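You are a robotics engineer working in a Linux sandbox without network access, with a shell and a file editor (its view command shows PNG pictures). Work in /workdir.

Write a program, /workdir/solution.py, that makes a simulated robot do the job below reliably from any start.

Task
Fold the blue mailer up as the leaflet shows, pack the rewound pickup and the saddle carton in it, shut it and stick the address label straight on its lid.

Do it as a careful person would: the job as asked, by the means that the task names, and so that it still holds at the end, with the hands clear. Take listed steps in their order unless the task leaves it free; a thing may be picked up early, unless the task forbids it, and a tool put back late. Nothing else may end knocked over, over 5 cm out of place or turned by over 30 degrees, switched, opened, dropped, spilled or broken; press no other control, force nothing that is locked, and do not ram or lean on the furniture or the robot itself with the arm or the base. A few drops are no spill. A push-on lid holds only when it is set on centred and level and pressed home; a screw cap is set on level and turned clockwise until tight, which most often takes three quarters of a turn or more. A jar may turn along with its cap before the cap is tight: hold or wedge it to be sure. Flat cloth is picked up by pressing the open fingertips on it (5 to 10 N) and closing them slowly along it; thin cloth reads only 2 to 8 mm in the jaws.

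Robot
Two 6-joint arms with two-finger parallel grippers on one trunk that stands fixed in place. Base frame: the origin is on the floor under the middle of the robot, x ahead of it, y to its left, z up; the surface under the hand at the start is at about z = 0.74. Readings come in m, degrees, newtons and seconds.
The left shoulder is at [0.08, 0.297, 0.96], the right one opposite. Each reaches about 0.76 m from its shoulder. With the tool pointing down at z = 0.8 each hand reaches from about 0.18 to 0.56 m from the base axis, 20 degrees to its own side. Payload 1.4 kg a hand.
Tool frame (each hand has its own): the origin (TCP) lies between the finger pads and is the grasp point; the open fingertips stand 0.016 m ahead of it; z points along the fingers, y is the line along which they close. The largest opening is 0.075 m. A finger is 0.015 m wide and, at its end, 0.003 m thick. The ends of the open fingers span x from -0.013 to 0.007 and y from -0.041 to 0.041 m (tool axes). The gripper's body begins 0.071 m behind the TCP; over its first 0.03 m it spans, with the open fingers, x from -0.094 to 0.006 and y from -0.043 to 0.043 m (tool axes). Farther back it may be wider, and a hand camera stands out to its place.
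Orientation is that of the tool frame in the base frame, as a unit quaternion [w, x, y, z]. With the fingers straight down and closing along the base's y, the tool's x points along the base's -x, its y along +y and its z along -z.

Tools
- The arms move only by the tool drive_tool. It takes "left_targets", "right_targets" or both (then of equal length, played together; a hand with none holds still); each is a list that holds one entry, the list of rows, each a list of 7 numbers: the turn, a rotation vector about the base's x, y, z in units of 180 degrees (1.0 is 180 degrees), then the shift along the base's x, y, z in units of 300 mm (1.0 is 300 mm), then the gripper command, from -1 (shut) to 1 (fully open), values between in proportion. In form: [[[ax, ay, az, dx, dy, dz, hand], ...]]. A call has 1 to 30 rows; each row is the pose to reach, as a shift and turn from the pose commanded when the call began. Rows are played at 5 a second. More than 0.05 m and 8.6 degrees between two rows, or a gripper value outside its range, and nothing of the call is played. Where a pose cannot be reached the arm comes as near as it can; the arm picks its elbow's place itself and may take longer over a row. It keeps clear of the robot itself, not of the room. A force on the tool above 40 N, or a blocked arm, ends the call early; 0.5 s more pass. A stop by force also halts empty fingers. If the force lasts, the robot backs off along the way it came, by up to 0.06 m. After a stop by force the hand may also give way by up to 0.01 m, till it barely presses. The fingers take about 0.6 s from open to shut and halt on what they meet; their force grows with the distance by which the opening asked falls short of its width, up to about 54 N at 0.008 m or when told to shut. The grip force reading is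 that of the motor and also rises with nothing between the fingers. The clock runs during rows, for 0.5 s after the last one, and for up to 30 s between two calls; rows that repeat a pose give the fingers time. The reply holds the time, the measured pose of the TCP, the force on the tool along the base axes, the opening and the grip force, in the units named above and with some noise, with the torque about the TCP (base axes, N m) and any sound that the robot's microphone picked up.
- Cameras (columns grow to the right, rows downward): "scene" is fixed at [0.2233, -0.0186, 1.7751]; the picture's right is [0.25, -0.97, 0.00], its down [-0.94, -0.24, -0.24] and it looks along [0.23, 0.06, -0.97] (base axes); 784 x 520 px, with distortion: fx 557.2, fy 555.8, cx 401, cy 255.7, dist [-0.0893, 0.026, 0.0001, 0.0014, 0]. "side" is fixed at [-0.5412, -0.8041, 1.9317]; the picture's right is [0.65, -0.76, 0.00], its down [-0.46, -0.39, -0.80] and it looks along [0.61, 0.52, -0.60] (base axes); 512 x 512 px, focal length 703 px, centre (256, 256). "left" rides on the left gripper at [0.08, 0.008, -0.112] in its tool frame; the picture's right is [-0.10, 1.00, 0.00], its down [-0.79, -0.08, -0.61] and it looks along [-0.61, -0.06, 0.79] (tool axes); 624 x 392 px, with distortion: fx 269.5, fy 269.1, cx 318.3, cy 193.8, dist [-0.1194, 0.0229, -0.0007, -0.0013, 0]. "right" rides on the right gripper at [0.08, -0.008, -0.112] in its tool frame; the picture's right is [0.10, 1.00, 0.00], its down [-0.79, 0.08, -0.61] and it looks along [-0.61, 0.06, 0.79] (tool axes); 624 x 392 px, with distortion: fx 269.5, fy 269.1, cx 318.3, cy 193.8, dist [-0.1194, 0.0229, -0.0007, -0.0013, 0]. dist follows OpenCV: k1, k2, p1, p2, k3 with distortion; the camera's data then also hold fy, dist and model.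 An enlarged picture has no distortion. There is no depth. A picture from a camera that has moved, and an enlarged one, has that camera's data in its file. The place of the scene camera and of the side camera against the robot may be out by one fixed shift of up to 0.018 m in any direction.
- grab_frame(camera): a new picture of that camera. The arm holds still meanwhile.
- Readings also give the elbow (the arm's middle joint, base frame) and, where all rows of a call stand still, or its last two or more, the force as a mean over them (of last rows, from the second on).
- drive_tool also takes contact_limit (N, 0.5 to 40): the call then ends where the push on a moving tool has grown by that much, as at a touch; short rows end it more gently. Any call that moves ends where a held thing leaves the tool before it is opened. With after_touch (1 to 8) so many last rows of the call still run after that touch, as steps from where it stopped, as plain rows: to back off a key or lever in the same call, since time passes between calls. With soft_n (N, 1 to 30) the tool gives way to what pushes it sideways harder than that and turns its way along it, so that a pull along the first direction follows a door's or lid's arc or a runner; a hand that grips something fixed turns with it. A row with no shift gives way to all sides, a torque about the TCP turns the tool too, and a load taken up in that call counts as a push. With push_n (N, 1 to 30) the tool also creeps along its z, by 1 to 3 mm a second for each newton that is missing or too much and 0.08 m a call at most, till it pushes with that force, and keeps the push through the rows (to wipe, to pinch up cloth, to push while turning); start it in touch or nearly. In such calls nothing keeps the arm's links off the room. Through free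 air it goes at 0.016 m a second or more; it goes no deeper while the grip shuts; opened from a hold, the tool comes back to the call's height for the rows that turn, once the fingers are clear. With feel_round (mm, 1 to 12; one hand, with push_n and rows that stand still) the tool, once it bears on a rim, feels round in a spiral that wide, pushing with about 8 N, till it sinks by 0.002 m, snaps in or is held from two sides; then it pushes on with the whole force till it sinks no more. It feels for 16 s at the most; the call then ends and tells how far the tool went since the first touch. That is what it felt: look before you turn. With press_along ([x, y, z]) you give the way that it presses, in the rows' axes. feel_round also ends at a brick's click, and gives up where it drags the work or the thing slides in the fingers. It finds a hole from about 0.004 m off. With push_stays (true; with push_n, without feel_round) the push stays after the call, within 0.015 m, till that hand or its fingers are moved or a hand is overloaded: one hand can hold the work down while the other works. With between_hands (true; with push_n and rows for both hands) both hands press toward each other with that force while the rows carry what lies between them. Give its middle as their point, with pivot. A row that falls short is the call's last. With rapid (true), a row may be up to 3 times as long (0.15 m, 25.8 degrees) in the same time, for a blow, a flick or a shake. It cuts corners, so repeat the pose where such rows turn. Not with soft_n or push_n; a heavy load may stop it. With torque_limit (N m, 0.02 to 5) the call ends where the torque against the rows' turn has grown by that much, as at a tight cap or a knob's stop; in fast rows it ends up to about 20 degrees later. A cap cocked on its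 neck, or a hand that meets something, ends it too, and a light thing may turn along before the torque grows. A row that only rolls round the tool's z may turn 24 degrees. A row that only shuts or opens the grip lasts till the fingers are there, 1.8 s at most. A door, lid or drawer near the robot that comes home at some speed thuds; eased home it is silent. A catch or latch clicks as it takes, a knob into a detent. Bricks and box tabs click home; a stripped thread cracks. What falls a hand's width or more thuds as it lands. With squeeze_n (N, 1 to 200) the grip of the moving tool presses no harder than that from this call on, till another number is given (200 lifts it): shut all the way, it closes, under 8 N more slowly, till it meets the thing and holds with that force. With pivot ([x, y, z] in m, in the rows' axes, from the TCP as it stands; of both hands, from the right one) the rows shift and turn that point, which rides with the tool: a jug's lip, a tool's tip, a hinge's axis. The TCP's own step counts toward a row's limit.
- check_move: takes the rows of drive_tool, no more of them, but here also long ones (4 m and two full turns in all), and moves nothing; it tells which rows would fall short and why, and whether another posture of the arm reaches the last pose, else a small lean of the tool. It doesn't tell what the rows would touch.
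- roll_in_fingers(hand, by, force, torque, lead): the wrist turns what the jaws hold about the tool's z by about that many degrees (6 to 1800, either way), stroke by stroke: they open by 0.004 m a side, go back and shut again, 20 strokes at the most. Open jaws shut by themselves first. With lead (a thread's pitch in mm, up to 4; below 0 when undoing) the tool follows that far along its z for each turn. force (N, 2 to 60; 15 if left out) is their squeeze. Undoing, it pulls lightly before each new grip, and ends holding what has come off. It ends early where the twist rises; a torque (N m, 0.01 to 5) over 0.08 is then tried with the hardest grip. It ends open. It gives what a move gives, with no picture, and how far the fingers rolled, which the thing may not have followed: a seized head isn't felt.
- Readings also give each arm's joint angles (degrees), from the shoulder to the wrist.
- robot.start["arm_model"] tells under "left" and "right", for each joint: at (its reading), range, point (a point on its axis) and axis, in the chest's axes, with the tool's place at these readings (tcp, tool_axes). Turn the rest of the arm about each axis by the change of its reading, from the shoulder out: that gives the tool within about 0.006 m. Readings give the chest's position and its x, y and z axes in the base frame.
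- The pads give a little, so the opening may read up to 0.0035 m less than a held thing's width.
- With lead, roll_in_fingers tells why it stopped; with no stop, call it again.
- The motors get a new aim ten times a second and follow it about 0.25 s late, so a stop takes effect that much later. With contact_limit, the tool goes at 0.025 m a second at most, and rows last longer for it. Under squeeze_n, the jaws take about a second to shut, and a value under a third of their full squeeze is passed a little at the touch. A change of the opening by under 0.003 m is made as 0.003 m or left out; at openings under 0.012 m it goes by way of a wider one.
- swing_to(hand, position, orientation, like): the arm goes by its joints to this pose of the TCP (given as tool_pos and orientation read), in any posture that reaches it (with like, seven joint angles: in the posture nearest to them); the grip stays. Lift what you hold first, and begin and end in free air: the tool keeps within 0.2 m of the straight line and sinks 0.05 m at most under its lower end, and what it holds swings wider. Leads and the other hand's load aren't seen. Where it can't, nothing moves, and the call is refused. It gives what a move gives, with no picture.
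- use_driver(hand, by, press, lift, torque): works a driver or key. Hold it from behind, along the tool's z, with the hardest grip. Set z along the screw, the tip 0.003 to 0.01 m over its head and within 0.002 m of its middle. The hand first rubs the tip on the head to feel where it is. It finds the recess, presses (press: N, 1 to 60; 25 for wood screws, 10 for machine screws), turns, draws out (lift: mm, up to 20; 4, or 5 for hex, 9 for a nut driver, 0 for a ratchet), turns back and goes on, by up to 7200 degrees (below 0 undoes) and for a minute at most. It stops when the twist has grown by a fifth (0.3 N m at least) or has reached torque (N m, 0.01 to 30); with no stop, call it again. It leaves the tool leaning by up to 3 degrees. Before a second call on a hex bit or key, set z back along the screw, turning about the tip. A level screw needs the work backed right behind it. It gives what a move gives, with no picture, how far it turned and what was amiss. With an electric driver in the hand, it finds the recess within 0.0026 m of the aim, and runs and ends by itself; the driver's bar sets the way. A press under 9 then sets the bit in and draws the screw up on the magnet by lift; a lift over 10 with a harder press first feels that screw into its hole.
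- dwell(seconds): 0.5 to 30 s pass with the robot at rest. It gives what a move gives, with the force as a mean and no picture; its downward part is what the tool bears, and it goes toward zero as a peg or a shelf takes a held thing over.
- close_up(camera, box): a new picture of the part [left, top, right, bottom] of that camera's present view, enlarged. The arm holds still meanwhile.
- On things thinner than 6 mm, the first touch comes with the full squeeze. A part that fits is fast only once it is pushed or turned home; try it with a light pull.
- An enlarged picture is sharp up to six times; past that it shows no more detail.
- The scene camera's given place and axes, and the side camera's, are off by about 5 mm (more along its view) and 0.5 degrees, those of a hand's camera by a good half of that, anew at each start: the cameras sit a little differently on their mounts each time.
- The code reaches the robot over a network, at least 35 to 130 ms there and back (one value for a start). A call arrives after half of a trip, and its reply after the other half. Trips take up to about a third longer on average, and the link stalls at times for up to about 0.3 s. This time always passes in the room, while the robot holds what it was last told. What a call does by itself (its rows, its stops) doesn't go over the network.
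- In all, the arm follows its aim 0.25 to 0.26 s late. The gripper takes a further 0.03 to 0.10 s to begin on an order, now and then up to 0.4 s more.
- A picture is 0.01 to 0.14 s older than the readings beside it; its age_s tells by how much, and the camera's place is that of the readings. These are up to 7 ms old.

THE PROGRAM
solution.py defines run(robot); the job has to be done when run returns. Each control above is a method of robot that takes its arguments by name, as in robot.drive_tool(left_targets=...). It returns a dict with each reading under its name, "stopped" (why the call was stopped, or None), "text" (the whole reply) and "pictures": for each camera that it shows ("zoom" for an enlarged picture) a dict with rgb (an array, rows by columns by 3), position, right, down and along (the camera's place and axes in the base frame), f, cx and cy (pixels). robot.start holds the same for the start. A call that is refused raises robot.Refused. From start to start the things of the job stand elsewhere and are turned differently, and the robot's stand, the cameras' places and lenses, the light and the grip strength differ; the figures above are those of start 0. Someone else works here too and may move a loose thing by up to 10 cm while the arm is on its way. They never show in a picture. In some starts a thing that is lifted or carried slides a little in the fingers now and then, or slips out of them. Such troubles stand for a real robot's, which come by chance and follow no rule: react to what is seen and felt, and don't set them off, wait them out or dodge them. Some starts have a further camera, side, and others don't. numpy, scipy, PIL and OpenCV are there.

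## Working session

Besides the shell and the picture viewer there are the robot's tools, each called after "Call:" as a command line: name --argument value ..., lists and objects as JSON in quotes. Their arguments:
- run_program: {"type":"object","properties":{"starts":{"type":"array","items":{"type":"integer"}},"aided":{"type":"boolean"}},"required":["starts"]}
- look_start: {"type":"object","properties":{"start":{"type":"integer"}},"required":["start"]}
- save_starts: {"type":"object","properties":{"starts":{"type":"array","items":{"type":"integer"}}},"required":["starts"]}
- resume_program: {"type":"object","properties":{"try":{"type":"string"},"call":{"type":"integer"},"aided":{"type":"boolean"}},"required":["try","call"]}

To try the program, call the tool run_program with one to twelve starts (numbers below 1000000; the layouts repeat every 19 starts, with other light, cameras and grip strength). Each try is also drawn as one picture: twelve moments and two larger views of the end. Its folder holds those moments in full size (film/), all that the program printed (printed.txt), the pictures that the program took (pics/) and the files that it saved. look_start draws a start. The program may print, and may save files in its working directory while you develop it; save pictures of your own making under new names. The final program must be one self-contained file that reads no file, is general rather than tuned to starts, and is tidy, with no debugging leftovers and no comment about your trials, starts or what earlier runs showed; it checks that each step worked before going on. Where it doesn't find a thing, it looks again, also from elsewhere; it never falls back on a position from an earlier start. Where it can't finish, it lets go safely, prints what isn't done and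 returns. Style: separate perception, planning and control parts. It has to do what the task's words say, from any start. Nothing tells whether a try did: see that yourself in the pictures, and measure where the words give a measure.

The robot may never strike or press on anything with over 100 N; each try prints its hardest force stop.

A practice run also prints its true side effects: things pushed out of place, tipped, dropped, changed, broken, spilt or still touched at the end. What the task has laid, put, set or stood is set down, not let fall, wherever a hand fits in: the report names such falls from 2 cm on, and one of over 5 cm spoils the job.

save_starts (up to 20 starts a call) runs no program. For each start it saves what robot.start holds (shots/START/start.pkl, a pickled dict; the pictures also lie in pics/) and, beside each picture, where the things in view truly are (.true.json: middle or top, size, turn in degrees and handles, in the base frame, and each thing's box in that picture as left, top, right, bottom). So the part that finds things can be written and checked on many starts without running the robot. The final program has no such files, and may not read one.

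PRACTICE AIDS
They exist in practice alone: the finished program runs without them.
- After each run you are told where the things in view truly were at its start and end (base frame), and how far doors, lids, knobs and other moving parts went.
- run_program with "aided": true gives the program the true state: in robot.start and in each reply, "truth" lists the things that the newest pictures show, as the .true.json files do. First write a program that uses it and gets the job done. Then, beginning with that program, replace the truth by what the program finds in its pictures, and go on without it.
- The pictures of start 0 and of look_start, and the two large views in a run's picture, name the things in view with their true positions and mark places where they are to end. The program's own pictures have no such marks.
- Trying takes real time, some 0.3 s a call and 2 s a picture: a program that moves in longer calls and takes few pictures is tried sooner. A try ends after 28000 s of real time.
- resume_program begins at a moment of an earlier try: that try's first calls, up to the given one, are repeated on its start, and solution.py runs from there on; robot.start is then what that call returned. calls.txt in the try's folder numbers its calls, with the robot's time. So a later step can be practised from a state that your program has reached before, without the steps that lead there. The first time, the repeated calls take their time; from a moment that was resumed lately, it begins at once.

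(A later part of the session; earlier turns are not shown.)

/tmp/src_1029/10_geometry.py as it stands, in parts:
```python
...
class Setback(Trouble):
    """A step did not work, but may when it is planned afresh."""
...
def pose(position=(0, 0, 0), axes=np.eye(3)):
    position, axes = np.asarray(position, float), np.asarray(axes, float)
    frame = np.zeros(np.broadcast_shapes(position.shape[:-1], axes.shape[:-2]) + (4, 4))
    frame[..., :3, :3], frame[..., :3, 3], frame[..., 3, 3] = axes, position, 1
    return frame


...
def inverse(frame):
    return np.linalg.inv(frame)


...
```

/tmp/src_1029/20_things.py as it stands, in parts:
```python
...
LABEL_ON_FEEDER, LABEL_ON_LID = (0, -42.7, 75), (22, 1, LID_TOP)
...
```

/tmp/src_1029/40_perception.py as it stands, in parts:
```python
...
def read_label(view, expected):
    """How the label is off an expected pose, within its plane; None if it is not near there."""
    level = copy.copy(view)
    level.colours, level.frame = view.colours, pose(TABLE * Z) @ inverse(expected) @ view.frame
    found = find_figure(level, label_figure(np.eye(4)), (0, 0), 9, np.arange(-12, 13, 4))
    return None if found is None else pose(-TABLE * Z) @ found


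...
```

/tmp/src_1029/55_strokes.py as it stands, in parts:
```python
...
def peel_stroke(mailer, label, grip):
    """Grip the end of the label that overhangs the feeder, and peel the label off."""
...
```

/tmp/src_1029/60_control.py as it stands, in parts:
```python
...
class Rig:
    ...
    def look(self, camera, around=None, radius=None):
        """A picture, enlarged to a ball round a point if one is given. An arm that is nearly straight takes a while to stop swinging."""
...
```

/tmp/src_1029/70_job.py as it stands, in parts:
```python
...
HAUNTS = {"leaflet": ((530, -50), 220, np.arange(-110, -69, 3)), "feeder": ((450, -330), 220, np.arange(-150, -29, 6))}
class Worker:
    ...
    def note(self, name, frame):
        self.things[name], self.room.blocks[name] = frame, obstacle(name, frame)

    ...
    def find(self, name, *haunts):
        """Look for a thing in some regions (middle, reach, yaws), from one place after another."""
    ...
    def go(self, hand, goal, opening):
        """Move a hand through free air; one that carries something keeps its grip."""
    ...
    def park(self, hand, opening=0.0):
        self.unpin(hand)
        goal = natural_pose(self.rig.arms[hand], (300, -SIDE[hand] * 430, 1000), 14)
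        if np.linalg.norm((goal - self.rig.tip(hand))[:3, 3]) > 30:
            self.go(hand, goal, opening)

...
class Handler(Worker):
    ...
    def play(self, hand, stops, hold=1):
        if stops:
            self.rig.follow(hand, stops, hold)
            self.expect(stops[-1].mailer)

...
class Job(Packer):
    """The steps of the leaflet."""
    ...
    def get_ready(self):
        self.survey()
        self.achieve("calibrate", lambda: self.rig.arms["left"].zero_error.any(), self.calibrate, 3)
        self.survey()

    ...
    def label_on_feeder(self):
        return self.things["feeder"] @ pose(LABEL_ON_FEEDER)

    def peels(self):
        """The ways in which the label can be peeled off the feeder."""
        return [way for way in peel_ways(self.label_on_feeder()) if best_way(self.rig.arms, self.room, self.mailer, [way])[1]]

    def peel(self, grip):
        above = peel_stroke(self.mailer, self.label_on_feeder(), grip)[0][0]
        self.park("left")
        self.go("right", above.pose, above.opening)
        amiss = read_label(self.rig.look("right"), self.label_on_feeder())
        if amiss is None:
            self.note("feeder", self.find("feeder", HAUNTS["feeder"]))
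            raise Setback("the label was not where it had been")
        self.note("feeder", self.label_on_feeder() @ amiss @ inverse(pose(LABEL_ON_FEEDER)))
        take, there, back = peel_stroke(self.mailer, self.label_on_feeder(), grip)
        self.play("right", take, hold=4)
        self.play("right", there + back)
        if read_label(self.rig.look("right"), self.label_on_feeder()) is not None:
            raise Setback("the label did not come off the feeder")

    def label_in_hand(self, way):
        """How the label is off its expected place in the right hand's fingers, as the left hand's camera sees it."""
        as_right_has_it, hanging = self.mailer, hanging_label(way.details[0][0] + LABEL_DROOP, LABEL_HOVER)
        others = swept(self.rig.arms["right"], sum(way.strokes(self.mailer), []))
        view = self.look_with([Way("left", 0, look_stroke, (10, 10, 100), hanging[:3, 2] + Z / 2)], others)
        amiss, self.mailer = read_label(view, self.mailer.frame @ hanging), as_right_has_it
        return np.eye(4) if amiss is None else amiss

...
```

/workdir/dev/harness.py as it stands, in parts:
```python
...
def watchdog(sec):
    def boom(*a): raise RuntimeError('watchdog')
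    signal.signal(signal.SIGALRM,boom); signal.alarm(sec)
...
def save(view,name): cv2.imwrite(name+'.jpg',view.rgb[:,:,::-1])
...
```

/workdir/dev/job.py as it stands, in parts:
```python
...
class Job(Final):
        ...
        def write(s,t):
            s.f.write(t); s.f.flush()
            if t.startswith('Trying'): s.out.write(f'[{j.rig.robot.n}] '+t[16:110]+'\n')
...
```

Call:
run_program --starts '[121,122,123,128]'

```text
start 121: the program ran to its end; ended at 1328 s after 586 calls; force stops 0; side effects: none; picture: runs/123_start121/film.png
truly, at the start (base frame, m): blue mailer middle [0.234, -0.015, 0.741], turned -70.0 degrees; rewound pickup middle [0.356, 0.325, 0.748], turned 11.0 degrees; blue mailer inside top [0.237, -0.014, 0.743], turned -70.0 degrees; saddle carton middle [0.481, 0.313, 0.748], turned -137.0 degrees; address label middle [0.423, -0.294, 0.815], turned -74.0 degrees; blue mailer right outer wall middle [0.272, -0.121, 0.741], turned to -0.0 degrees (shut 90.0, open 0.0); blue mailer right back ear middle [0.343, -0.085, 0.741], turned to 0.0 degrees (shut 90.0, open 0.0); blue mailer back wall middle [0.31, 0.012, 0.741], turned to -0.0 degrees (shut 90.0, open 0.0); blue mailer right wall top middle [0.283, -0.152, 0.741], turned to -0.0 degrees (shut 90.0, open 0.0); blue mailer right front ear middle [0.194, -0.139, 0.741], turned to -0.0 degrees (shut 90.0, open 0.0); blue mailer front wall middle [0.158, -0.043, 0.741], turned to 0.0 degrees (shut 90.0, open 0.0); blue mailer left back ear middle [0.273, 0.108, 0.741], turned to 0.0 degrees (shut 90.0, open 0.0); blue mailer left lid wing middle [0.352, 0.126, 0.741], turned to 0.0 degrees (shut 90.0, open 0.0); blue mailer right inner wall middle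 [0.294, -0.181, 0.741], turned to -0.0 degrees (shut 90.0, open 0.0); blue mailer right lid wing middle [0.416, -0.049, 0.741], turned to 0.0 degrees (shut 90.0, open 0.0); blue mailer lid middle [0.384, 0.039, 0.741], turned to -0.0 degrees (shut 90.0, open 0.0)
truly, at the end (base frame, m): blue mailer middle [0.411, 0.173, 0.741], turned -53.0 degrees; rewound pickup middle [0.385, 0.146, 0.751], turned -53.0 degrees; blue mailer inside top [0.414, 0.176, 0.743], turned -53.0 degrees; saddle carton middle [0.409, 0.167, 0.751], turned 127.0 degrees; address label middle [0.423, -0.294, 0.815], turned -74.0 degrees; machine head middle [0.309, -0.441, 0.763], turned -86.0 degrees; machine head middle [0.309, -0.495, 0.763], turned -96.0 degrees; machine head middle [0.309, -0.545, 0.763], turned -87.0 degrees; blue mailer left wall top middle [0.363, 0.237, 0.8], turned to 77.9 degrees (shut 90.0, open 0.0); blue mailer left back ear middle [0.386, 0.254, 0.769], turned to 89.5 degrees (shut 90.0, open 0.0); blue mailer left outer wall middle [0.361, 0.24, 0.771], turned to 89.6 degrees (shut 90.0, open 0.0); blue mailer left lid wing middle [0.368, 0.232, 0.777], turned to 89.0 degrees (shut 90.0, open 0.0); blue mailer left inner wall middle [0.365, 0.234, 0.773], turned to 101.2 degrees (shut 90.0, open 0.0); machine head middle [0.309, -0.599, 0.763], turned -93.0 degrees; blue mailer left front ear middle [0.34, 0.22, 0.769], turned to 89.5 degrees (shut 90.0, open 0.0); label feeder middle [0.464, -0.282, 0.777], turned -74.0 degrees
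truly, parts that move: blue mailer right outer wall turns from 90 (shut) to 0 (open) degrees: -0 at the start, -1.5 to 90.4 on the way, 89.6 at the end; blue mailer right back ear turns from 90 (shut) to 0 (open) degrees: 0 at the start, -2.6 to 144.9 on the way, 89.5 at the end; blue mailer back wall turns from 90 (shut) to 0 (open) degrees: -0 at the start, -0 to 98.9 on the way, 91.1 at the end; blue mailer right wall top turns from 90 (shut) to 0 (open) degrees: -0 at the start, -0.4 to 95.3 on the way, 80.9 at the end; blue mailer right front ear turns from 90 (shut) to 0 (open) degrees: -0 at the start, -12.2 to 149.2 on the way, 89.4 at the end; blue mailer front wall turns from 90 (shut) to 0 (open) degrees: 0 at the start, 0 to 140.7 on the way, 89.2 at the end; blue mailer left back ear turns from 90 (shut) to 0 (open) degrees: 0 at the start, -5.1 to 151.8 on the way, 89.5 at the end; blue mailer left lid wing turns from 90 (shut) to 0 (open) degrees: 0 at the start, 0 to 145.8 on the way, 89 at the end
Trying again to stick the label on: the label did not come off the feeder.
Trying again to stick the label on: the label did not come off the feeder.
Trying again to stick the label on: the label did not come off the feeder.
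Trying again to stick the label on: the label did not come off the feeder.
Trying again to stick the label on: the label did not come off the feeder.
Trying again to stick the label on: the card slipped out of the fingers.
Stopped: could not stick the label on. Not done: stick the label on; check the parcel.

start 122: the program ran to its end; ended at 1435 s after 590 calls; force stops 0; side effects: none; picture: runs/123_start122/film.png
truly, at the start (base frame, m): blue mailer middle [0.258, -0.055, 0.741], turned -79.0 degrees; rewound pickup middle [0.235, 0.252, 0.748], turned 64.0 degrees; blue mailer inside top [0.262, -0.054, 0.743], turned -79.0 degrees; saddle carton middle [0.401, 0.166, 0.748], turned -123.0 degrees; address label middle [0.43, -0.236, 0.815], turned -83.0 degrees; blue mailer right back ear middle [0.355, -0.14, 0.741], turned to 0.0 degrees (shut 90.0, open 0.0); blue mailer back wall middle [0.338, -0.039, 0.741], turned to -0.0 degrees (shut 90.0, open 0.0); blue mailer right outer wall middle [0.28, -0.165, 0.741], turned to -0.0 degrees (shut 90.0, open 0.0); blue mailer right wall top middle [0.286, -0.197, 0.741], turned to -0.0 degrees (shut 90.0, open 0.0); blue mailer left back ear middle [0.317, 0.061, 0.741], turned to 0.0 degrees (shut 90.0, open 0.0); blue mailer right lid wing middle [0.433, -0.116, 0.741], turned to 0.0 degrees (shut 90.0, open 0.0); blue mailer lid middle [0.415, -0.025, 0.741], turned to -0.0 degrees (shut 90.0, open 0.0); blue mailer right inner wall middle [0.292, -0.228, 0.741], turned to -0.0 degrees (shut 90.0, open 0.0); blue mailer right front ear middle [0.2, -0.17, 0.741], turned to -0.0 degrees (shut 90.0, open 0.0); blue mailer front wall middle [0.18, -0.07, 0.741], turned to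 0.0 degrees (shut 90.0, open 0.0); blue mailer left wall top middle [0.231, 0.088, 0.741], turned to -0.0 degrees (shut 90.0, open 0.0)
truly, at the end (base frame, m): blue mailer middle [0.381, 0.116, 0.741], turned -78.0 degrees; rewound pickup middle [0.364, 0.11, 0.751], turned -78.0 degrees; blue mailer inside top [0.385, 0.116, 0.743], turned -78.0 degrees; saddle carton middle [0.405, 0.113, 0.751], turned -80.0 degrees; address label middle [0.386, 0.093, 0.799], turned -79.0 degrees; machine head middle [0.309, -0.491, 0.763], turned -86.0 degrees; machine head middle [0.309, -0.545, 0.763], turned -96.0 degrees; machine head middle [0.309, -0.595, 0.763], turned -87.0 degrees; blue mailer left wall top middle [0.364, 0.194, 0.8], turned to 79.2 degrees (shut 90.0, open 0.0); blue mailer left outer wall middle [0.364, 0.197, 0.771], turned to 89.6 degrees (shut 90.0, open 0.0); machine head middle [0.309, -0.649, 0.763], turned -93.0 degrees; blue mailer left front ear middle [0.335, 0.188, 0.769], turned to 89.5 degrees (shut 90.0, open 0.0); blue mailer left inner wall middle [0.365, 0.19, 0.773], turned to 99.9 degrees (shut 90.0, open 0.0); blue mailer left lid wing middle [0.367, 0.187, 0.776], turned to 89.0 degrees (shut 90.0, open 0.0); blue mailer left back ear middle [0.392, 0.2, 0.769], turned to 89.5 degrees (shut 90.0, open 0.0); label feeder middle [0.473, -0.231, 0.777], turned -83.0 degrees
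truly, parts that move: blue mailer right back ear turns from 90 (shut) to 0 (open) degrees: 0 at the start, -3 to 150.9 on the way, 89.5 at the end; blue mailer back wall turns from 90 (shut) to 0 (open) degrees: -0 at the start, -0 to 98.6 on the way, 91.2 at the end; blue mailer right outer wall turns from 90 (shut) to 0 (open) degrees: -0 at the start, -1.1 to 90.4 on the way, 89.6 at the end; blue mailer right wall top turns from 90 (shut) to 0 (open) degrees: -0 at the start, -0 to 93 on the way, 80.2 at the end; blue mailer left back ear turns from 90 (shut) to 0 (open) degrees: 0 at the start, -6.9 to 139.4 on the way, 89.5 at the end; blue mailer right lid wing turns from 90 (shut) to 0 (open) degrees: 0 at the start, -0.4 to 149.9 on the way, 89 at the end; blue mailer lid turns from 90 (shut) to 0 (open) degrees: -0 at the start, -3.4 to 91.5 on the way, 91.4 at the end; blue mailer right inner wall turns from 90 (shut) to 0 (open) degrees: -0 at the start, -0 to 111.3 on the way, 99 at the end
Trying again to set the carton aside: the carton was not where it had been.
The mailer is packed, shut and labelled.

start 123: the program ran to its end; ended at 1343 s after 564 calls; force stops 0; side effects: none; picture: runs/123_start123/film.png
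truly, at the start (base frame, m): blue mailer middle [0.307, 0.011, 0.741], turned -108.0 degrees; rewound pickup middle [0.335, 0.272, 0.748], turned 177.0 degrees; blue mailer inside top [0.311, 0.01, 0.743], turned -108.0 degrees; saddle carton middle [0.468, 0.183, 0.748], turned 98.0 degrees; address label middle [0.476, -0.243, 0.815], turned -107.0 degrees; blue mailer left inner wall middle [0.36, 0.179, 0.741], turned to -0.0 degrees (shut 90.0, open 0.0); blue mailer right back ear middle [0.351, -0.11, 0.741], turned to 0.0 degrees (shut 90.0, open 0.0); blue mailer right outer wall middle [0.273, -0.096, 0.741], turned to -0.0 degrees (shut 90.0, open 0.0); blue mailer left wall top middle [0.351, 0.149, 0.741], turned to -0.0 degrees (shut 90.0, open 0.0); blue mailer right wall top middle [0.263, -0.127, 0.741], turned to -0.0 degrees (shut 90.0, open 0.0); blue mailer back wall middle [0.384, -0.013, 0.741], turned to -0.0 degrees (shut 90.0, open 0.0); blue mailer left outer wall middle [0.341, 0.119, 0.741], turned to -0.0 degrees (shut 90.0, open 0.0); blue mailer right inner wall middle [0.254, -0.157, 0.741], turned to -0.0 degrees (shut 90.0, open 0.0); blue mailer right lid wing middle [0.431, -0.126, 0.741], turned to 0.0 degrees (shut 90.0, open 0.0); blue mailer right front ear middle [0.201, -0.062, 0.741], turned to -0.0 degrees (shut 90.0, open 0.0); blue mailer left front ear middle [0.263, 0.133, 0.741], turned to -0.0 degrees (shut 90.0, open 0.0)
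truly, at the end (base frame, m): blue mailer middle [0.323, 0.063, 0.741], turned -79.0 degrees; rewound pickup middle [0.306, 0.058, 0.751], turned 101.0 degrees; blue mailer inside top [0.327, 0.064, 0.743], turned -79.0 degrees; saddle carton middle [0.349, 0.06, 0.751], turned 99.0 degrees; address label middle [0.326, 0.039, 0.799], turned -79.0 degrees; machine head middle [0.36, -0.491, 0.763], turned -86.0 degrees; machine head middle [0.359, -0.545, 0.763], turned -96.0 degrees; machine head middle [0.36, -0.595, 0.763], turned -87.0 degrees; machine head middle [0.36, -0.648, 0.763], turned -93.0 degrees; blue mailer left wall top middle [0.308, 0.142, 0.8], turned to 78.4 degrees (shut 90.0, open 0.0); label feeder middle [0.517, -0.256, 0.777], turned -107.0 degrees; blue mailer left outer wall middle [0.307, 0.145, 0.771], turned to 89.6 degrees (shut 90.0, open 0.0); blue mailer left back ear middle [0.336, 0.148, 0.769], turned to 89.5 degrees (shut 90.0, open 0.0); blue mailer left inner wall middle [0.308, 0.138, 0.773], turned to 100.7 degrees (shut 90.0, open 0.0); blue mailer left lid wing middle [0.31, 0.135, 0.776], turned to 89.0 degrees (shut 90.0, open 0.0); ukulele neck middle [0.26, -0.702, 0.767], turned -90.0 degrees
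truly, parts that move: blue mailer left inner wall turns from 90 (shut) to 0 (open) degrees: -0 at the start, -0 to 111.3 on the way, 100.7 at the end; blue mailer right back ear turns from 90 (shut) to 0 (open) degrees: 0 at the start, -4.6 to 145 on the way, 89.5 at the end; blue mailer right outer wall turns from 90 (shut) to 0 (open) degrees: -0 at the start, -1.6 to 90.4 on the way, 89.6 at the end; blue mailer left wall top turns from 90 (shut) to 0 (open) degrees: -0 at the start, -0 to 79.9 on the way, 78.4 at the end; blue mailer right wall top turns from 90 (shut) to 0 (open) degrees: -0 at the start, -0 to 91.8 on the way, 80.5 at the end; blue mailer back wall turns from 90 (shut) to 0 (open) degrees: -0 at the start, -0 to 98 on the way, 91.2 at the end; blue mailer left outer wall turns from 90 (shut) to 0 (open) degrees: -0 at the start, -0.4 to 90.5 on the way, 89.6 at the end; blue mailer right inner wall turns from 90 (shut) to 0 (open) degrees: -0 at the start, -0 to 112 on the way, 98.6 at the end
The mailer is packed, shut and labelled.

start 128: the program ran to its end; ended at 1337 s after 553 calls; force stops 0; side effects: none; picture: runs/123_start128/film.png
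truly, at the start (base frame, m): blue mailer middle [0.235, -0.054, 0.741], turned -108.0 degrees; rewound pickup middle [0.215, 0.17, 0.748], turned -7.0 degrees; blue mailer inside top [0.239, -0.055, 0.743], turned -108.0 degrees; saddle carton middle [0.446, 0.203, 0.748], turned 12.0 degrees; address label middle [0.396, -0.363, 0.815], turned -69.0 degrees; blue mailer right lid wing middle [0.358, -0.192, 0.741], turned to 0.0 degrees (shut 90.0, open 0.0); label feeder middle [0.436, -0.348, 0.777], turned -69.0 degrees; blue mailer right back ear middle [0.278, -0.176, 0.741], turned to 0.0 degrees (shut 90.0, open 0.0); blue mailer lid middle [0.386, -0.103, 0.741], turned to -0.0 degrees (shut 90.0, open 0.0); blue mailer tuck flap middle [0.458, -0.127, 0.741], turned to -0.0 degrees (shut 90.0, open 0.0); blue mailer left inner wall middle [0.29, 0.114, 0.741], turned to -0.0 degrees (shut 90.0, open 0.0); blue mailer left wall top middle [0.28, 0.084, 0.741], turned to -0.0 degrees (shut 90.0, open 0.0); blue mailer back wall middle [0.312, -0.079, 0.741], turned to -0.0 degrees (shut 90.0, open 0.0); blue mailer left outer wall middle [0.27, 0.053, 0.741], turned to -0.0 degrees (shut 90.0, open 0.0); blue mailer left back ear middle [0.342, 0.019, 0.741], turned to 0.0 degrees (shut 90.0, open 0.0); blue mailer right outer wall middle [0.2, -0.161, 0.741], turned to -0.0 degrees (shut 90.0, open 0.0)
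truly, at the end (base frame, m): blue mailer middle [0.429, 0.077, 0.741], turned -77.0 degrees; rewound pickup middle [0.412, 0.068, 0.751], turned 103.0 degrees; blue mailer inside top [0.433, 0.078, 0.743], turned -77.0 degrees; saddle carton middle [0.452, 0.078, 0.751], turned -77.0 degrees; address label middle [0.433, 0.057, 0.799], turned -77.0 degrees; label feeder middle [0.436, -0.348, 0.777], turned -69.0 degrees; machine head middle [0.309, -0.541, 0.763], turned -86.0 degrees; machine head middle [0.309, -0.595, 0.763], turned -96.0 degrees; machine head middle [0.309, -0.645, 0.763], turned -87.0 degrees; blue mailer left wall top middle [0.41, 0.155, 0.8], turned to 78.4 degrees (shut 90.0, open 0.0); machine head middle [0.309, -0.699, 0.763], turned -93.0 degrees; blue mailer left outer wall middle [0.409, 0.159, 0.771], turned to 89.6 degrees (shut 90.0, open 0.0); blue mailer left front ear middle [0.382, 0.149, 0.769], turned to 89.5 degrees (shut 90.0, open 0.0); blue mailer left inner wall middle [0.411, 0.152, 0.773], turned to 100.7 degrees (shut 90.0, open 0.0); blue mailer left lid wing middle [0.413, 0.148, 0.776], turned to 89.0 degrees (shut 90.0, open 0.0); blue mailer left back ear middle [0.438, 0.162, 0.769], turned to 89.5 degrees (shut 90.0, open 0.0)
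truly, parts that move: blue mailer right lid wing turns from 90 (shut) to 0 (open) degrees: 0 at the start, -0.3 to 148.7 on the way, 89 at the end; blue mailer right back ear turns from 90 (shut) to 0 (open) degrees: 0 at the start, -3 to 148 on the way, 89.5 at the end; blue mailer lid turns from 90 (shut) to 0 (open) degrees: -0 at the start, -6.2 to 91.5 on the way, 91.4 at the end; blue mailer tuck flap turns from 90 (shut) to 0 (open) degrees: -0 at the start, -0.9 to 134.2 on the way, 88.1 at the end; blue mailer left inner wall turns from 90 (shut) to 0 (open) degrees: -0 at the start, -0 to 110.8 on the way, 100.7 at the end; blue mailer left wall top turns from 90 (shut) to 0 (open) degrees: -0 at the start, -0 to 80.2 on the way, 78.4 at the end; blue mailer back wall turns from 90 (shut) to 0 (open) degrees: -0 at the start, -0 to 98.1 on the way, 91.2 at the end; blue mailer left outer wall turns from 90 (shut) to 0 (open) degrees: -0 at the start, -0 to 90.5 on the way, 89.6 at the end
Trying again to pack the pickup: the pickup was not where it had been.
The mailer is packed, shut and labelled.
```

```bash
cd /workdir; P=runs/123_start121/pics; F=$(ls $P/*_right.png | tail -16 | head -12); G=0.9 python3 dev/mont.py /tmp/m.png 4 400 $F; tail -75 runs/123_start121/calls.txt | awk '{printf "%s:%s:%s ", $1,$2,substr($4,1,5)}'; grep -n 'def read_label' -A26 src/40_perception.py | cut -c1-170; grep -n 'LABEL_ON_FEEDER =' -B1 -A1 src/*.py; for d in runs/115_start*/ ; do echo $d $(sed -n '/===== label/,$p' $d/log.txt | grep -E 'label amiss|4/4 r' | head -2 | cut -c1-130); done
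```

```text
512:1176.2:drive 513:1177.6:drive 514:1179.5:drive 515:1180.4:drive 516:1181.2:drive 517:1182.8:drive 518:1198.3:dwell 519:1200.9:drive 520:1200.9:grab_ 521:1203.5:drive 522:1203.5:grab_ 523:1208.0:drive 524:1210.4:drive 525:1210.5:grab_ 526:1215.0:drive 527:1218.1:drive 528:1218.2:grab_ 529:1220.9:drive 530:1221.0:grab_ 531:1221.3:close 532:1224.8:drive 533:1224.8:grab_ 534:1229.0:drive 535:1232.2:drive 536:1232.2:grab_ 537:1235.0:drive 538:1235.0:grab_ 539:1235.2:close 540:1241.7:drive 541:1241.8:grab_ 542:1245.5:drive 543:1247.4:drive 544:1250.1:drive 545:1250.1:grab_ 546:1253.8:drive 547:1253.9:grab_ 548:1258.3:drive 549:1261.4:drive 550:1261.5:grab_ 551:1264.2:drive 552:1264.3:grab_ 553:1264.5:close 554:1268.1:drive 555:1268.2:grab_ 556:1273.4:drive 557:1276.6:drive 558:1276.6:grab_ 559:1279.3:drive 560:1279.4:grab_ 561:1279.6:close 562:1284.5:drive 563:1284.5:grab_ 564:1288.0:drive 565:1289.9:drive 566:1292.5:drive 567:1292.5:grab_ 568:1296.1:drive 569:1298.5:drive 570:1298.6:grab_ 571:1303.2:drive 572:1306.4:drive 573:1306.4:grab_ 574:1309.2:drive 575:1309.2:grab_ 576:1309.5:close 577:1314.2:drive 578:1314.2:grab_ 579:1317.3:drive 580:1319.5:drive 581:1320.9:drive 582:1323.7:drive 583:1324.4:swing 584:1327.6:drive 585:1327.7:grab_ 586:1328.0:close 175:def read_label(view, expected):
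176-    """How the label is off an expected pose, within its plane; None if it is not near there."""
177-    level = copy.copy(view)
178-    level.colours, level.frame = view.colours, pose(TABLE * Z) @ inverse(expected) @ view.frame
179-    found = find_figure(level, label_figure(np.eye(4)), (0, 0), 9, np.arange(-12, 13, 4))
180-    return None if found is None else pose(-TABLE * Z) @ found
181-
182-
183-def table_edges(view):
184-    """How near to the robot (x) and how far to the left (y) the table is seen to reach."""
185-    line = np.arange(-600, 601, 2.5)
186-    top = np.nan_to_num(view.top_view(view.colours["ground"], pose(WORK_AREA), 600, 2.5))
187-    along_y, along_x = top[:, np.abs(line) < 140].mean(1), top[np.abs(line) < 260].mean(0)
188-    return WORK_AREA[0] + line[np.argmax(along_x > 0.6)], WORK_AREA[1] + line[::-1][np.argmax(along_y[::-1] > 0.6)]
189-
190-
191-def edge_normals(view, points, outward, along, frame=None):
192-    """Pixels of edge points and the directions across the edge in the picture."""
193-    pixels = view.project(points, frame)
194-    tangent = unit(view.project(points + along, frame) - pixels + 1e-9)
195-    normals = np.stack([tangent[:, 1], -tangent[:, 0]], -1)
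196-    flip = ((view.project(points + outward, frame) - pixels) * normals).sum(-1) < 0
197-    return pixels, np.where(flip[:, None], -normals, normals)
198-
199-
200-def blank_edges(view, blank, frame, reach):
201-    """Where the flat blank's edges show in a picture: their points on the blank, pixels and normals."""
runs/115_start76/ [600] label amiss (array([ 2.2, -2.3]), np.float64(-0.5)) exp [314.9 15.8 74.8] true (array([315. , 13.7, 75. ]), np.float64(6 [601] 4/4 r[321,-4,85] e[1,3,4] F[0,-1,0] o0.2 M[0,1]y0t0
runs/115_start77/ [520] label amiss (array([ 1.5, -4.6]), np.float64(0.0)) exp [384.2 -67.5 75.4] true (array([382.6, -65.8, 75. ]), np.float64(-1 [521] 4/4 r[380,-92,85] e[1,0,3] F[-2,-2,3] o0.3 M[1,0]y-0t0
runs/115_start78/
runs/115_start79/ [591] label amiss (array([3., 0.]), np.float64(-5.5)) exp [ 387. -322.8 76.3] true (array([ 389.4, -322.7, 75. ]), np.float64 [592] 4/4 r[378,-341,86] e[0,0,4] F[-1,-2,2] o0.2 M[1,0]y-0t0
runs/115_start83/ [527] label amiss (array([-1.4, -8.3]), np.float64(-0.5)) exp [ 358.3 -116.3 76.7] true (array([ 356.1, -118.7, 75. ]), np.flo [528] 4/4 r[358,-148,85] e[0,0,2] F[2,-1,0] o0.2 M[2,0]y-0t0
runs/115_start85/ [540] label amiss (array([ 3. , -4.6]), np.float64(0.0)) exp [404.7 92.7 75.1] true (array([403. , 91.4, 75. ]), np.float64(-2 [541] 4/4 r[395,71,85] e[-1,3,4] F[0,0,1] o0.3 M[1,0]y-0t0
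runs/115_start86/ [523] label amiss (array([ 0.8, -0.7]), np.float64(0.0)) exp [518.9 16.4 75.8] true (array([517.7, 16.3, 75. ]), np.float64(-2 [524] 4/4 r[510,-1,84] e[0,2,1] F[0,1,0] o0.3 M[1,1]y-0t0
runs/115_start88/ [583] label amiss (array([ 2.2, -1.5]), np.float64(0.0)) exp [375.3 -79.9 74.7] true (array([374.7, -78.9, 75. ]), np.float64(-5 [584] 4/4 r[359,-97,85] e[0,0,4] F[-1,-2,0] o0.2 M[1,0]y0t0
runs/115_start89/ [505] label amiss (array([ 2.2, -3. ]), np.float64(0.0)) exp [426.4 215.1 75.6] true (array([426.3, 214.5, 75. ]), np.float64(21 [506] 4/4 r[438,199,92] e[1,6,10] F[0,0,2] o0.2 M[1,0]y-0t0
runs/115_start90/
```

View /tmp/m.png

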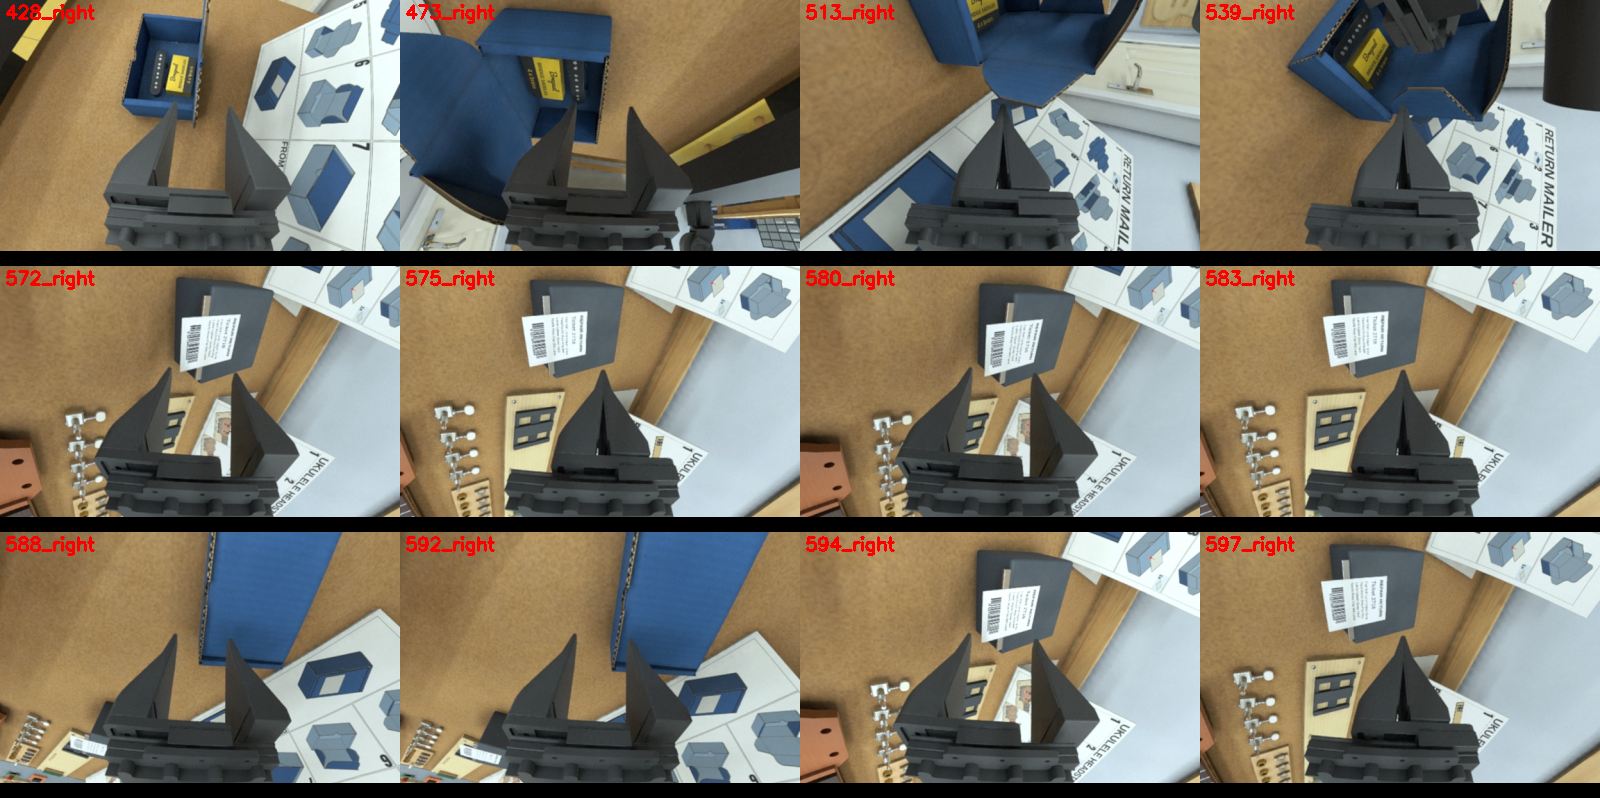

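```bash
cd /workdir; python3 - <<'E'
import sys; sys.path.insert(0,'dev'); from ed import *
J='src/70_job.py'
s=open(J).read()
a=s.index('    def peel(self, grip):'); b=s.index('    def label_in_hand(')
s=s[:a]+'''    def peel(self, grip):
        """Peel the label off the feeder; each time that it stays there, the fingers reach farther."""
        self.park("left")
        for farther in (0, 5, 9, 13):
            above = peel_stroke(self.mailer, self.label_on_feeder(), grip)[0][0]
            self.go("right", above.pose, above.opening)
            amiss = read_label(self.rig.look("right"), self.label_on_feeder())
            if amiss is None:
                self.note("feeder", self.find("feeder", HAUNTS["feeder"]))
                raise Setback("the label was not where it had been")
            self.note("feeder", self.label_on_feeder() @ amiss @ inverse(pose(LABEL_ON_FEEDER)))
            take, there, back = peel_stroke(self.mailer, pose(farther * above.pose[:3, 2]) @ self.label_on_feeder(), grip)
            self.play("right", take, hold=4)
            self.play("right", there + back)
            if read_label(self.rig.look("right"), self.label_on_feeder()) is None:
                return
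        raise Setback("the label did not come off the feeder")

'''+s[b:]
open(J,'w').write(s)
E
cat > dev/r.py <<'E'
def run(robot):
    if 'truth' not in robot.start: return final_run(robot)
    watchdog(75); j=Job(robot); j.get_ready(); SPY[:]=[j]
    g=[w.details[1] for w in sorted(j.peels(),key=lambda w:w.cost)]; print(g[:4])
    real=peel_stroke; n=[0]
    def short(m,label,grip):
        t=real(m,label,grip); n[0]+=1
        return real(m,pose(-9*t[0][0].pose[:3,2])@label,grip) if n[0]==2 else t
    globals()['peel_stroke']=short
    j.peel(g[0]); print(j.rig.robot.truth['address label']['centre'])
E
dev/mk.sh dev/r.py
```

```text
11:00:31
```

Call:
run_program --starts '[121]' --aided true

```text
start 121: the program ran to its end; ended at 102 s after 59 calls; force stops 0; side effects: ret label is still touched; picture: runs/124_start121/film.png
truly, at the start (base frame, m): blue mailer middle [0.234, -0.015, 0.741], turned -70.0 degrees; rewound pickup middle [0.356, 0.325, 0.748], turned 11.0 degrees; blue mailer inside top [0.237, -0.014, 0.743], turned -70.0 degrees; saddle carton middle [0.481, 0.313, 0.748], turned -137.0 degrees; address label middle [0.423, -0.294, 0.815], turned -74.0 degrees; blue mailer right outer wall middle [0.272, -0.121, 0.741], turned to -0.0 degrees (shut 90.0, open 0.0); blue mailer right back ear middle [0.343, -0.085, 0.741], turned to 0.0 degrees (shut 90.0, open 0.0); blue mailer back wall middle [0.31, 0.012, 0.741], turned to -0.0 degrees (shut 90.0, open 0.0); blue mailer right wall top middle [0.283, -0.152, 0.741], turned to -0.0 degrees (shut 90.0, open 0.0); blue mailer right front ear middle [0.194, -0.139, 0.741], turned to -0.0 degrees (shut 90.0, open 0.0); blue mailer front wall middle [0.158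, -0.043, 0.741], turned to 0.0 degrees (shut 90.0, open 0.0); blue mailer left back ear middle [0.273, 0.108, 0.741], turned to 0.0 degrees (shut 90.0, open 0.0); blue mailer left lid wing middle [0.352, 0.126, 0.741], turned to 0.0 degrees (shut 90.0, open 0.0); blue mailer right inner wall middle [0.294, -0.181, 0.741], turned to -0.0 degrees (shut 90.0, open 0.0); blue mailer right lid wing middle [0.416, -0.049, 0.741], turned to 0.0 degrees (shut 90.0, open 0.0); blue mailer lid middle [0.384, 0.039, 0.741], turned to -0.0 degrees (shut 90.0, open 0.0)
truly, at the end (base frame, m): blue mailer middle [0.234, -0.015, 0.741], turned -70.0 degrees; rewound pickup middle [0.356, 0.325, 0.748], turned 11.0 degrees; blue mailer inside top [0.237, -0.014, 0.743], turned -70.0 degrees; saddle carton middle [0.481, 0.313, 0.748], turned -137.0 degrees; address label middle [0.438, -0.29, 0.883], turned -74.0 degrees; label feeder middle [0.464, -0.282, 0.777], turned -74.0 degrees; blue mailer right inner wall middle [0.294, -0.181, 0.741], turned to -0.0 degrees (shut 90.0, open 0.0); machine head middle [0.309, -0.441, 0.763], turned -86.0 degrees; blue mailer right wall top middle [0.283, -0.152, 0.741], turned to -0.0 degrees (shut 90.0, open 0.0); machine head middle [0.309, -0.495, 0.763], turned -96.0 degrees; blue mailer right back ear middle [0.343, -0.085, 0.741], turned to 0.0 degrees (shut 90.0, open 0.0); blue mailer right outer wall middle [0.272, -0.121, 0.741], turned to -0.0 degrees (shut 90.0, open 0.0); blue mailer right lid wing middle [0.416, -0.049, 0.741], turned to 0.0 degrees (shut 90.0, open 0.0); machine head middle [0.309, -0.545, 0.763], turned -87.0 degrees; blue mailer right front ear middle [0.194, -0.139, 0.741], turned to -0.0 degrees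 (shut 90.0, open 0.0); machine head middle [0.309, -0.599, 0.763], turned -93.0 degrees
truly, parts that move: blue mailer right outer wall turns from 90 (shut) to 0 (open) degrees: -0 at the start, -0 to -0 on the way, -0 at the end; blue mailer right back ear turns from 90 (shut) to 0 (open) degrees: 0 at the start, 0 to 0 on the way, 0 at the end; blue mailer back wall turns from 90 (shut) to 0 (open) degrees: -0 at the start, -0 to -0 on the way, -0 at the end; blue mailer right wall top turns from 90 (shut) to 0 (open) degrees: -0 at the start, -0 to -0 on the way, -0 at the end; blue mailer right front ear turns from 90 (shut) to 0 (open) degrees: -0 at the start, -0 to -0 on the way, -0 at the end; blue mailer front wall turns from 90 (shut) to 0 (open) degrees: 0 at the start, 0 to 0 on the way, 0 at the end; blue mailer left back ear turns from 90 (shut) to 0 (open) degrees: 0 at the start, 0 to 0 on the way, 0 at the end; blue mailer left lid wing turns from 90 (shut) to 0 (open) degrees: 0 at the start, 0 to 0 on the way, 0 at the end
survey 167.5 402.5 feeder[468, -274]-74/[464, -282, 777] -74 t0 carton[489, 323]44/[481, 313, 748] -137 t0 pickup[360, 337]12/[356, 325, 748] 11 t0
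cal [0.6 1. ] 17
survey 162.5 387.5 feeder[462, -284]-74/[464, -282, 777] -74 t0 carton[481, 310]44/[481, 313, 748] -137 t0 pickup[352, 322]12/[356, 325, 748] 11 t0
[(54, 0, 1), (45, 20, 1), (36, 20, 1), (54, 20, 1)]
[51] label amiss (array([-3.8, -5.3]), np.float64(-0.5)) exp [326.5  83.3  75. ] true (array([326.8,  82.2,  75. ]), np.float64(-4.0), 0)
[52] 4/4 r[321,52,89] e[0,-1,0] F[-1,-1,1] o0.0 M[0,0]y-0t0 
[53] 4/4 r[322,75,176] e[-1,0,-3] F[-2,-2,-2] o0.0 M[0,0]y-0t0 
[54] label amiss (array([1.5, 2.3]), np.float64(0.0)) exp [322.4  78.2  75. ] true (array([326.8,  82.2,  75. ]), np.float64(-4.0), 0)
[56] label amiss (array([ 2.3, -0.1]), np.float64(0.0)) exp [322.4  78.2  75. ] true (array([326.8,  82.2,  75. ]), np.float64(-4.0), 0)
[57] 4/4 r[326,66,84] e[3,5,6] F[2,-1,4] o0.1 M[0,0]y-0t0 
[58] 4/4 r[325,83,164] e[-1,0,-4] F[1,-1,-1] o0.1 M[0,0]y-0t0 
[59] label amiss None exp [324.7  77.9  75. ] true (array([328.2,  97.6, 143. ]), np.float64(-4.0), 57)
[0.438, -0.29, 0.883]
```

```bash
cd /workdir; cat src/*.py > solution.py; python3 -m py_compile solution.py
```

```text
(no output)
```

Call:
run_program --starts '[124,126]'

```text
start 124: the program ran to its end; ended at 1292 s after 547 calls; force stops 0; side effects: none; picture: runs/125_start124/film.png
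truly, at the start (base frame, m): blue mailer middle [0.341, -0.142, 0.741], turned -83.0 degrees; rewound pickup middle [0.349, 0.169, 0.748], turned 118.0 degrees; blue mailer inside top [0.345, -0.142, 0.743], turned -83.0 degrees; saddle carton middle [0.472, 0.221, 0.748], turned 7.0 degrees; address label middle [0.416, -0.404, 0.815], turned -108.0 degrees; blue mailer right front ear middle [0.275, -0.253, 0.741], turned to -0.0 degrees (shut 90.0, open 0.0); blue mailer right outer wall middle [0.355, -0.254, 0.741], turned to -0.0 degrees (shut 90.0, open 0.0); blue mailer right wall top middle [0.358, -0.286, 0.741], turned to -0.0 degrees (shut 90.0, open 0.0); blue mailer right inner wall middle [0.362, -0.317, 0.741], turned to -0.0 degrees (shut 90.0, open 0.0); blue mailer front wall middle [0.262, -0.152, 0.741], turned to 0.0 degrees (shut 90.0, open 0.0); blue mailer right back ear middle [0.432, -0.234, 0.741], turned to 0.0 degrees (shut 90.0, open 0.0); blue mailer back wall middle [0.421, -0.133, 0.741], turned to -0.0 degrees (shut 90.0, open 0.0); label feeder middle [0.457, -0.417, 0.777], turned -108.0 degrees; blue mailer left front ear middle [0.251, -0.05, 0.741], turned to -0.0 degrees (shut 90.0, open 0.0); blue mailer right lid wing middle [0.511, -0.216, 0.741], turned to 0.0 degrees (shut 90.0, open 0.0); blue mailer left outer wall middle [0.328, -0.03, 0.741], turned to -0.0 degrees (shut 90.0, open 0.0)
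truly, at the end (base frame, m): blue mailer middle [0.426, 0.057, 0.741], turned -63.0 degrees; rewound pickup middle [0.411, 0.048, 0.751], turned 119.0 degrees; blue mailer inside top [0.429, 0.059, 0.743], turned -63.0 degrees; saddle carton middle [0.448, 0.065, 0.751], turned -63.0 degrees; address label middle [0.438, 0.036, 0.799], turned -63.0 degrees; label feeder middle [0.456, -0.417, 0.777], turned -108.0 degrees; machine head middle [0.359, -0.541, 0.763], turned -86.0 degrees; machine head middle [0.359, -0.595, 0.763], turned -96.0 degrees; machine head middle [0.359, -0.645, 0.763], turned -87.0 degrees; blue mailer left wall top middle [0.389, 0.128, 0.8], turned to 79.1 degrees (shut 90.0, open 0.0); machine head middle [0.359, -0.699, 0.763], turned -93.0 degrees; blue mailer left outer wall middle [0.388, 0.131, 0.771], turned to 89.6 degrees (shut 90.0, open 0.0); blue mailer left back ear middle [0.415, 0.141, 0.769], turned to 89.5 degrees (shut 90.0, open 0.0); blue mailer left inner wall middle [0.391, 0.125, 0.773], turned to 100.1 degrees (shut 90.0, open 0.0); blue mailer left lid wing middle [0.394, 0.122, 0.776], turned to 89.0 degrees (shut 90.0, open 0.0); blue mailer left front ear middle [0.363, 0.115, 0.769], turned to 89.5 degrees (shut 90.0, open 0.0)
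truly, parts that move: blue mailer right front ear turns from 90 (shut) to 0 (open) degrees: -0 at the start, -17.1 to 157.9 on the way, 89.5 at the end; blue mailer right outer wall turns from 90 (shut) to 0 (open) degrees: -0 at the start, -0.1 to 90.5 on the way, 89.6 at the end; blue mailer right wall top turns from 90 (shut) to 0 (open) degrees: -0 at the start, -0 to 94.2 on the way, 80.2 at the end; blue mailer right inner wall turns from 90 (shut) to 0 (open) degrees: -0 at the start, -0 to 111.1 on the way, 99 at the end; blue mailer front wall turns from 90 (shut) to 0 (open) degrees: 0 at the start, 0 to 142.4 on the way, 89.3 at the end; blue mailer right back ear turns from 90 (shut) to 0 (open) degrees: 0 at the start, -3.4 to 149.7 on the way, 89.5 at the end; blue mailer back wall turns from 90 (shut) to 0 (open) degrees: -0 at the start, -0 to 98.6 on the way, 91.2 at the end; blue mailer left front ear turns from 90 (shut) to 0 (open) degrees: -0 at the start, -17.1 to 158.8 on the way, 89.5 at the end
Trying again to set the pickup aside: the pickup was not where it had been.
The mailer is packed, shut and labelled.

start 126: the program ran to its end; ended at 1118 s after 469 calls; force stops 0; side effects: none; picture: runs/125_start126/film.png
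truly, at the start (base frame, m): blue mailer middle [0.347, -0.047, 0.741], turned -111.0 degrees; rewound pickup middle [0.39, 0.183, 0.748], turned 9.0 degrees; blue mailer inside top [0.35, -0.048, 0.743], turned -111.0 degrees; saddle carton middle [0.258, 0.172, 0.748], turned 164.0 degrees; address label middle [0.451, -0.28, 0.815], turned -110.0 degrees; blue mailer left inner wall middle [0.41, 0.118, 0.741], turned to 0.0 degrees (shut 90.0, open 0.0); blue mailer left wall top middle [0.398, 0.089, 0.741], turned to 0.0 degrees (shut 90.0, open 0.0); blue mailer left front ear middle [0.309, 0.077, 0.742], turned to -0.0 degrees (shut 90.0, open 0.0); blue mailer left outer wall middle [0.387, 0.059, 0.741], turned to -0.0 degrees (shut 90.0, open 0.0); blue mailer right outer wall middle [0.306, -0.152, 0.741], turned to 0.0 degrees (shut 90.0, open 0.0); blue mailer right wall top middle [0.295, -0.182, 0.741], turned to 0.0 degrees (shut 90.0, open 0.0); blue mailer right front ear middle [0.236, -0.114, 0.741], turned to -0.0 degrees (shut 90.0, open 0.0); blue mailer right back ear middle [0.384, -0.17, 0.741], turned to 0.0 degrees (shut 90.0, open 0.0); blue mailer right inner wall middle [0.284, -0.211, 0.741], turned to 0.0 degrees (shut 90.0, open 0.0); blue mailer left back ear middle [0.457, 0.021, 0.741], turned to 0.0 degrees (shut 90.0, open 0.0); blue mailer front wall middle [0.272, -0.018, 0.741], turned to -0.0 degrees (shut 90.0, open 0.0)
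truly, at the end (base frame, m): blue mailer middle [0.381, 0.079, 0.741], turned -70.0 degrees; rewound pickup middle [0.504, 0.277, 0.749], turned -25.0 degrees; blue mailer inside top [0.385, 0.08, 0.743], turned -70.0 degrees; saddle carton middle [0.404, 0.084, 0.751], turned 109.0 degrees; address label middle [0.451, -0.281, 0.815], turned -110.0 degrees; machine head middle [0.359, -0.541, 0.763], turned -86.0 degrees; blue mailer left lid wing middle [0.399, 0.184, 0.85], turned to -1.1 degrees (shut 90.0, open 0.0); machine head middle [0.359, -0.595, 0.763], turned -96.0 degrees; label feeder middle [0.491, -0.295, 0.777], turned -110.0 degrees; machine head middle [0.359, -0.645, 0.763], turned -87.0 degrees; blue mailer left wall top middle [0.353, 0.154, 0.8], turned to 78.8 degrees (shut 90.0, open 0.0); blue mailer tuck flap middle [0.431, 0.097, 0.925], turned to 0.4 degrees (shut 90.0, open 0.0); blue mailer left outer wall middle [0.352, 0.157, 0.771], turned to 89.6 degrees (shut 90.0, open 0.0); blue mailer left back ear middle [0.381, 0.164, 0.769], turned to 89.5 degrees (shut 90.0, open 0.0); blue mailer left inner wall middle [0.355, 0.15, 0.773], turned to 100.4 degrees (shut 90.0, open 0.0); blue mailer left front ear middle [0.326, 0.144, 0.769], turned to 89.5 degrees (shut 90.0, open 0.0)
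truly, parts that move: blue mailer left inner wall turns from 90 (shut) to 0 (open) degrees: 0 at the start, 0 to 111.6 on the way, 100.4 at the end; blue mailer left wall top turns from 90 (shut) to 0 (open) degrees: 0 at the start, 0 to 80.1 on the way, 78.8 at the end; blue mailer left front ear turns from 90 (shut) to 0 (open) degrees: -0 at the start, -13.4 to 152.5 on the way, 89.5 at the end; blue mailer left outer wall turns from 90 (shut) to 0 (open) degrees: -0 at the start, -0.2 to 90.5 on the way, 89.6 at the end; blue mailer right outer wall turns from 90 (shut) to 0 (open) degrees: 0 at the start, -0.6 to 90.4 on the way, 89.6 at the end; blue mailer right wall top turns from 90 (shut) to 0 (open) degrees: 0 at the start, 0 to 93.6 on the way, 80.2 at the end; blue mailer right front ear turns from 90 (shut) to 0 (open) degrees: -0 at the start, -13.4 to 157.6 on the way, 89.5 at the end; blue mailer right back ear turns from 90 (shut) to 0 (open) degrees: 0 at the start, -4.1 to 144 on the way, 89.4 at the end
Trying again to set the pickup aside: the pickup was not where it had been.
Trying again to pack the carton: the carton was not where it had been.
Trying again to pack the pickup: the pickup slipped out of the fingers.
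Trying again to pack the pickup: the pickup was not where it had been.
Trying again to pack the pickup: the pickup was not where it had been.
Trying again to pack the pickup: the pickup was not where it had been.
Trying again to pack the pickup: the pickup was not where it had been.
Trying again to pack the pickup: the pickup was not where it had been.
Stopped: could not pack the pickup. Not done: pack; fold the tuck and the wings; shut the lid; stick the label on; check the parcel.
```

```bash
cd /workdir; cmp solution.py <(cat src/*.py) && echo tidy; grep -nE 'open\(|pickle|truth|watchdog' solution.py | head; python3 - <<'E'
from PIL import Image
import glob
fs=['runs/123_start122','runs/123_start123','runs/123_start128']+sorted(glob.glob('runs/125_start*'))
W=Image.new('RGB',(1920,800))
for i,f in enumerate(fs):
    W.paste(Image.open(f+'/film.png').crop((0,600,640,1000)),(640*(i%3),400*(i//3)))
W.save('/tmp/ends.png')
E
```

```text
tidy
```

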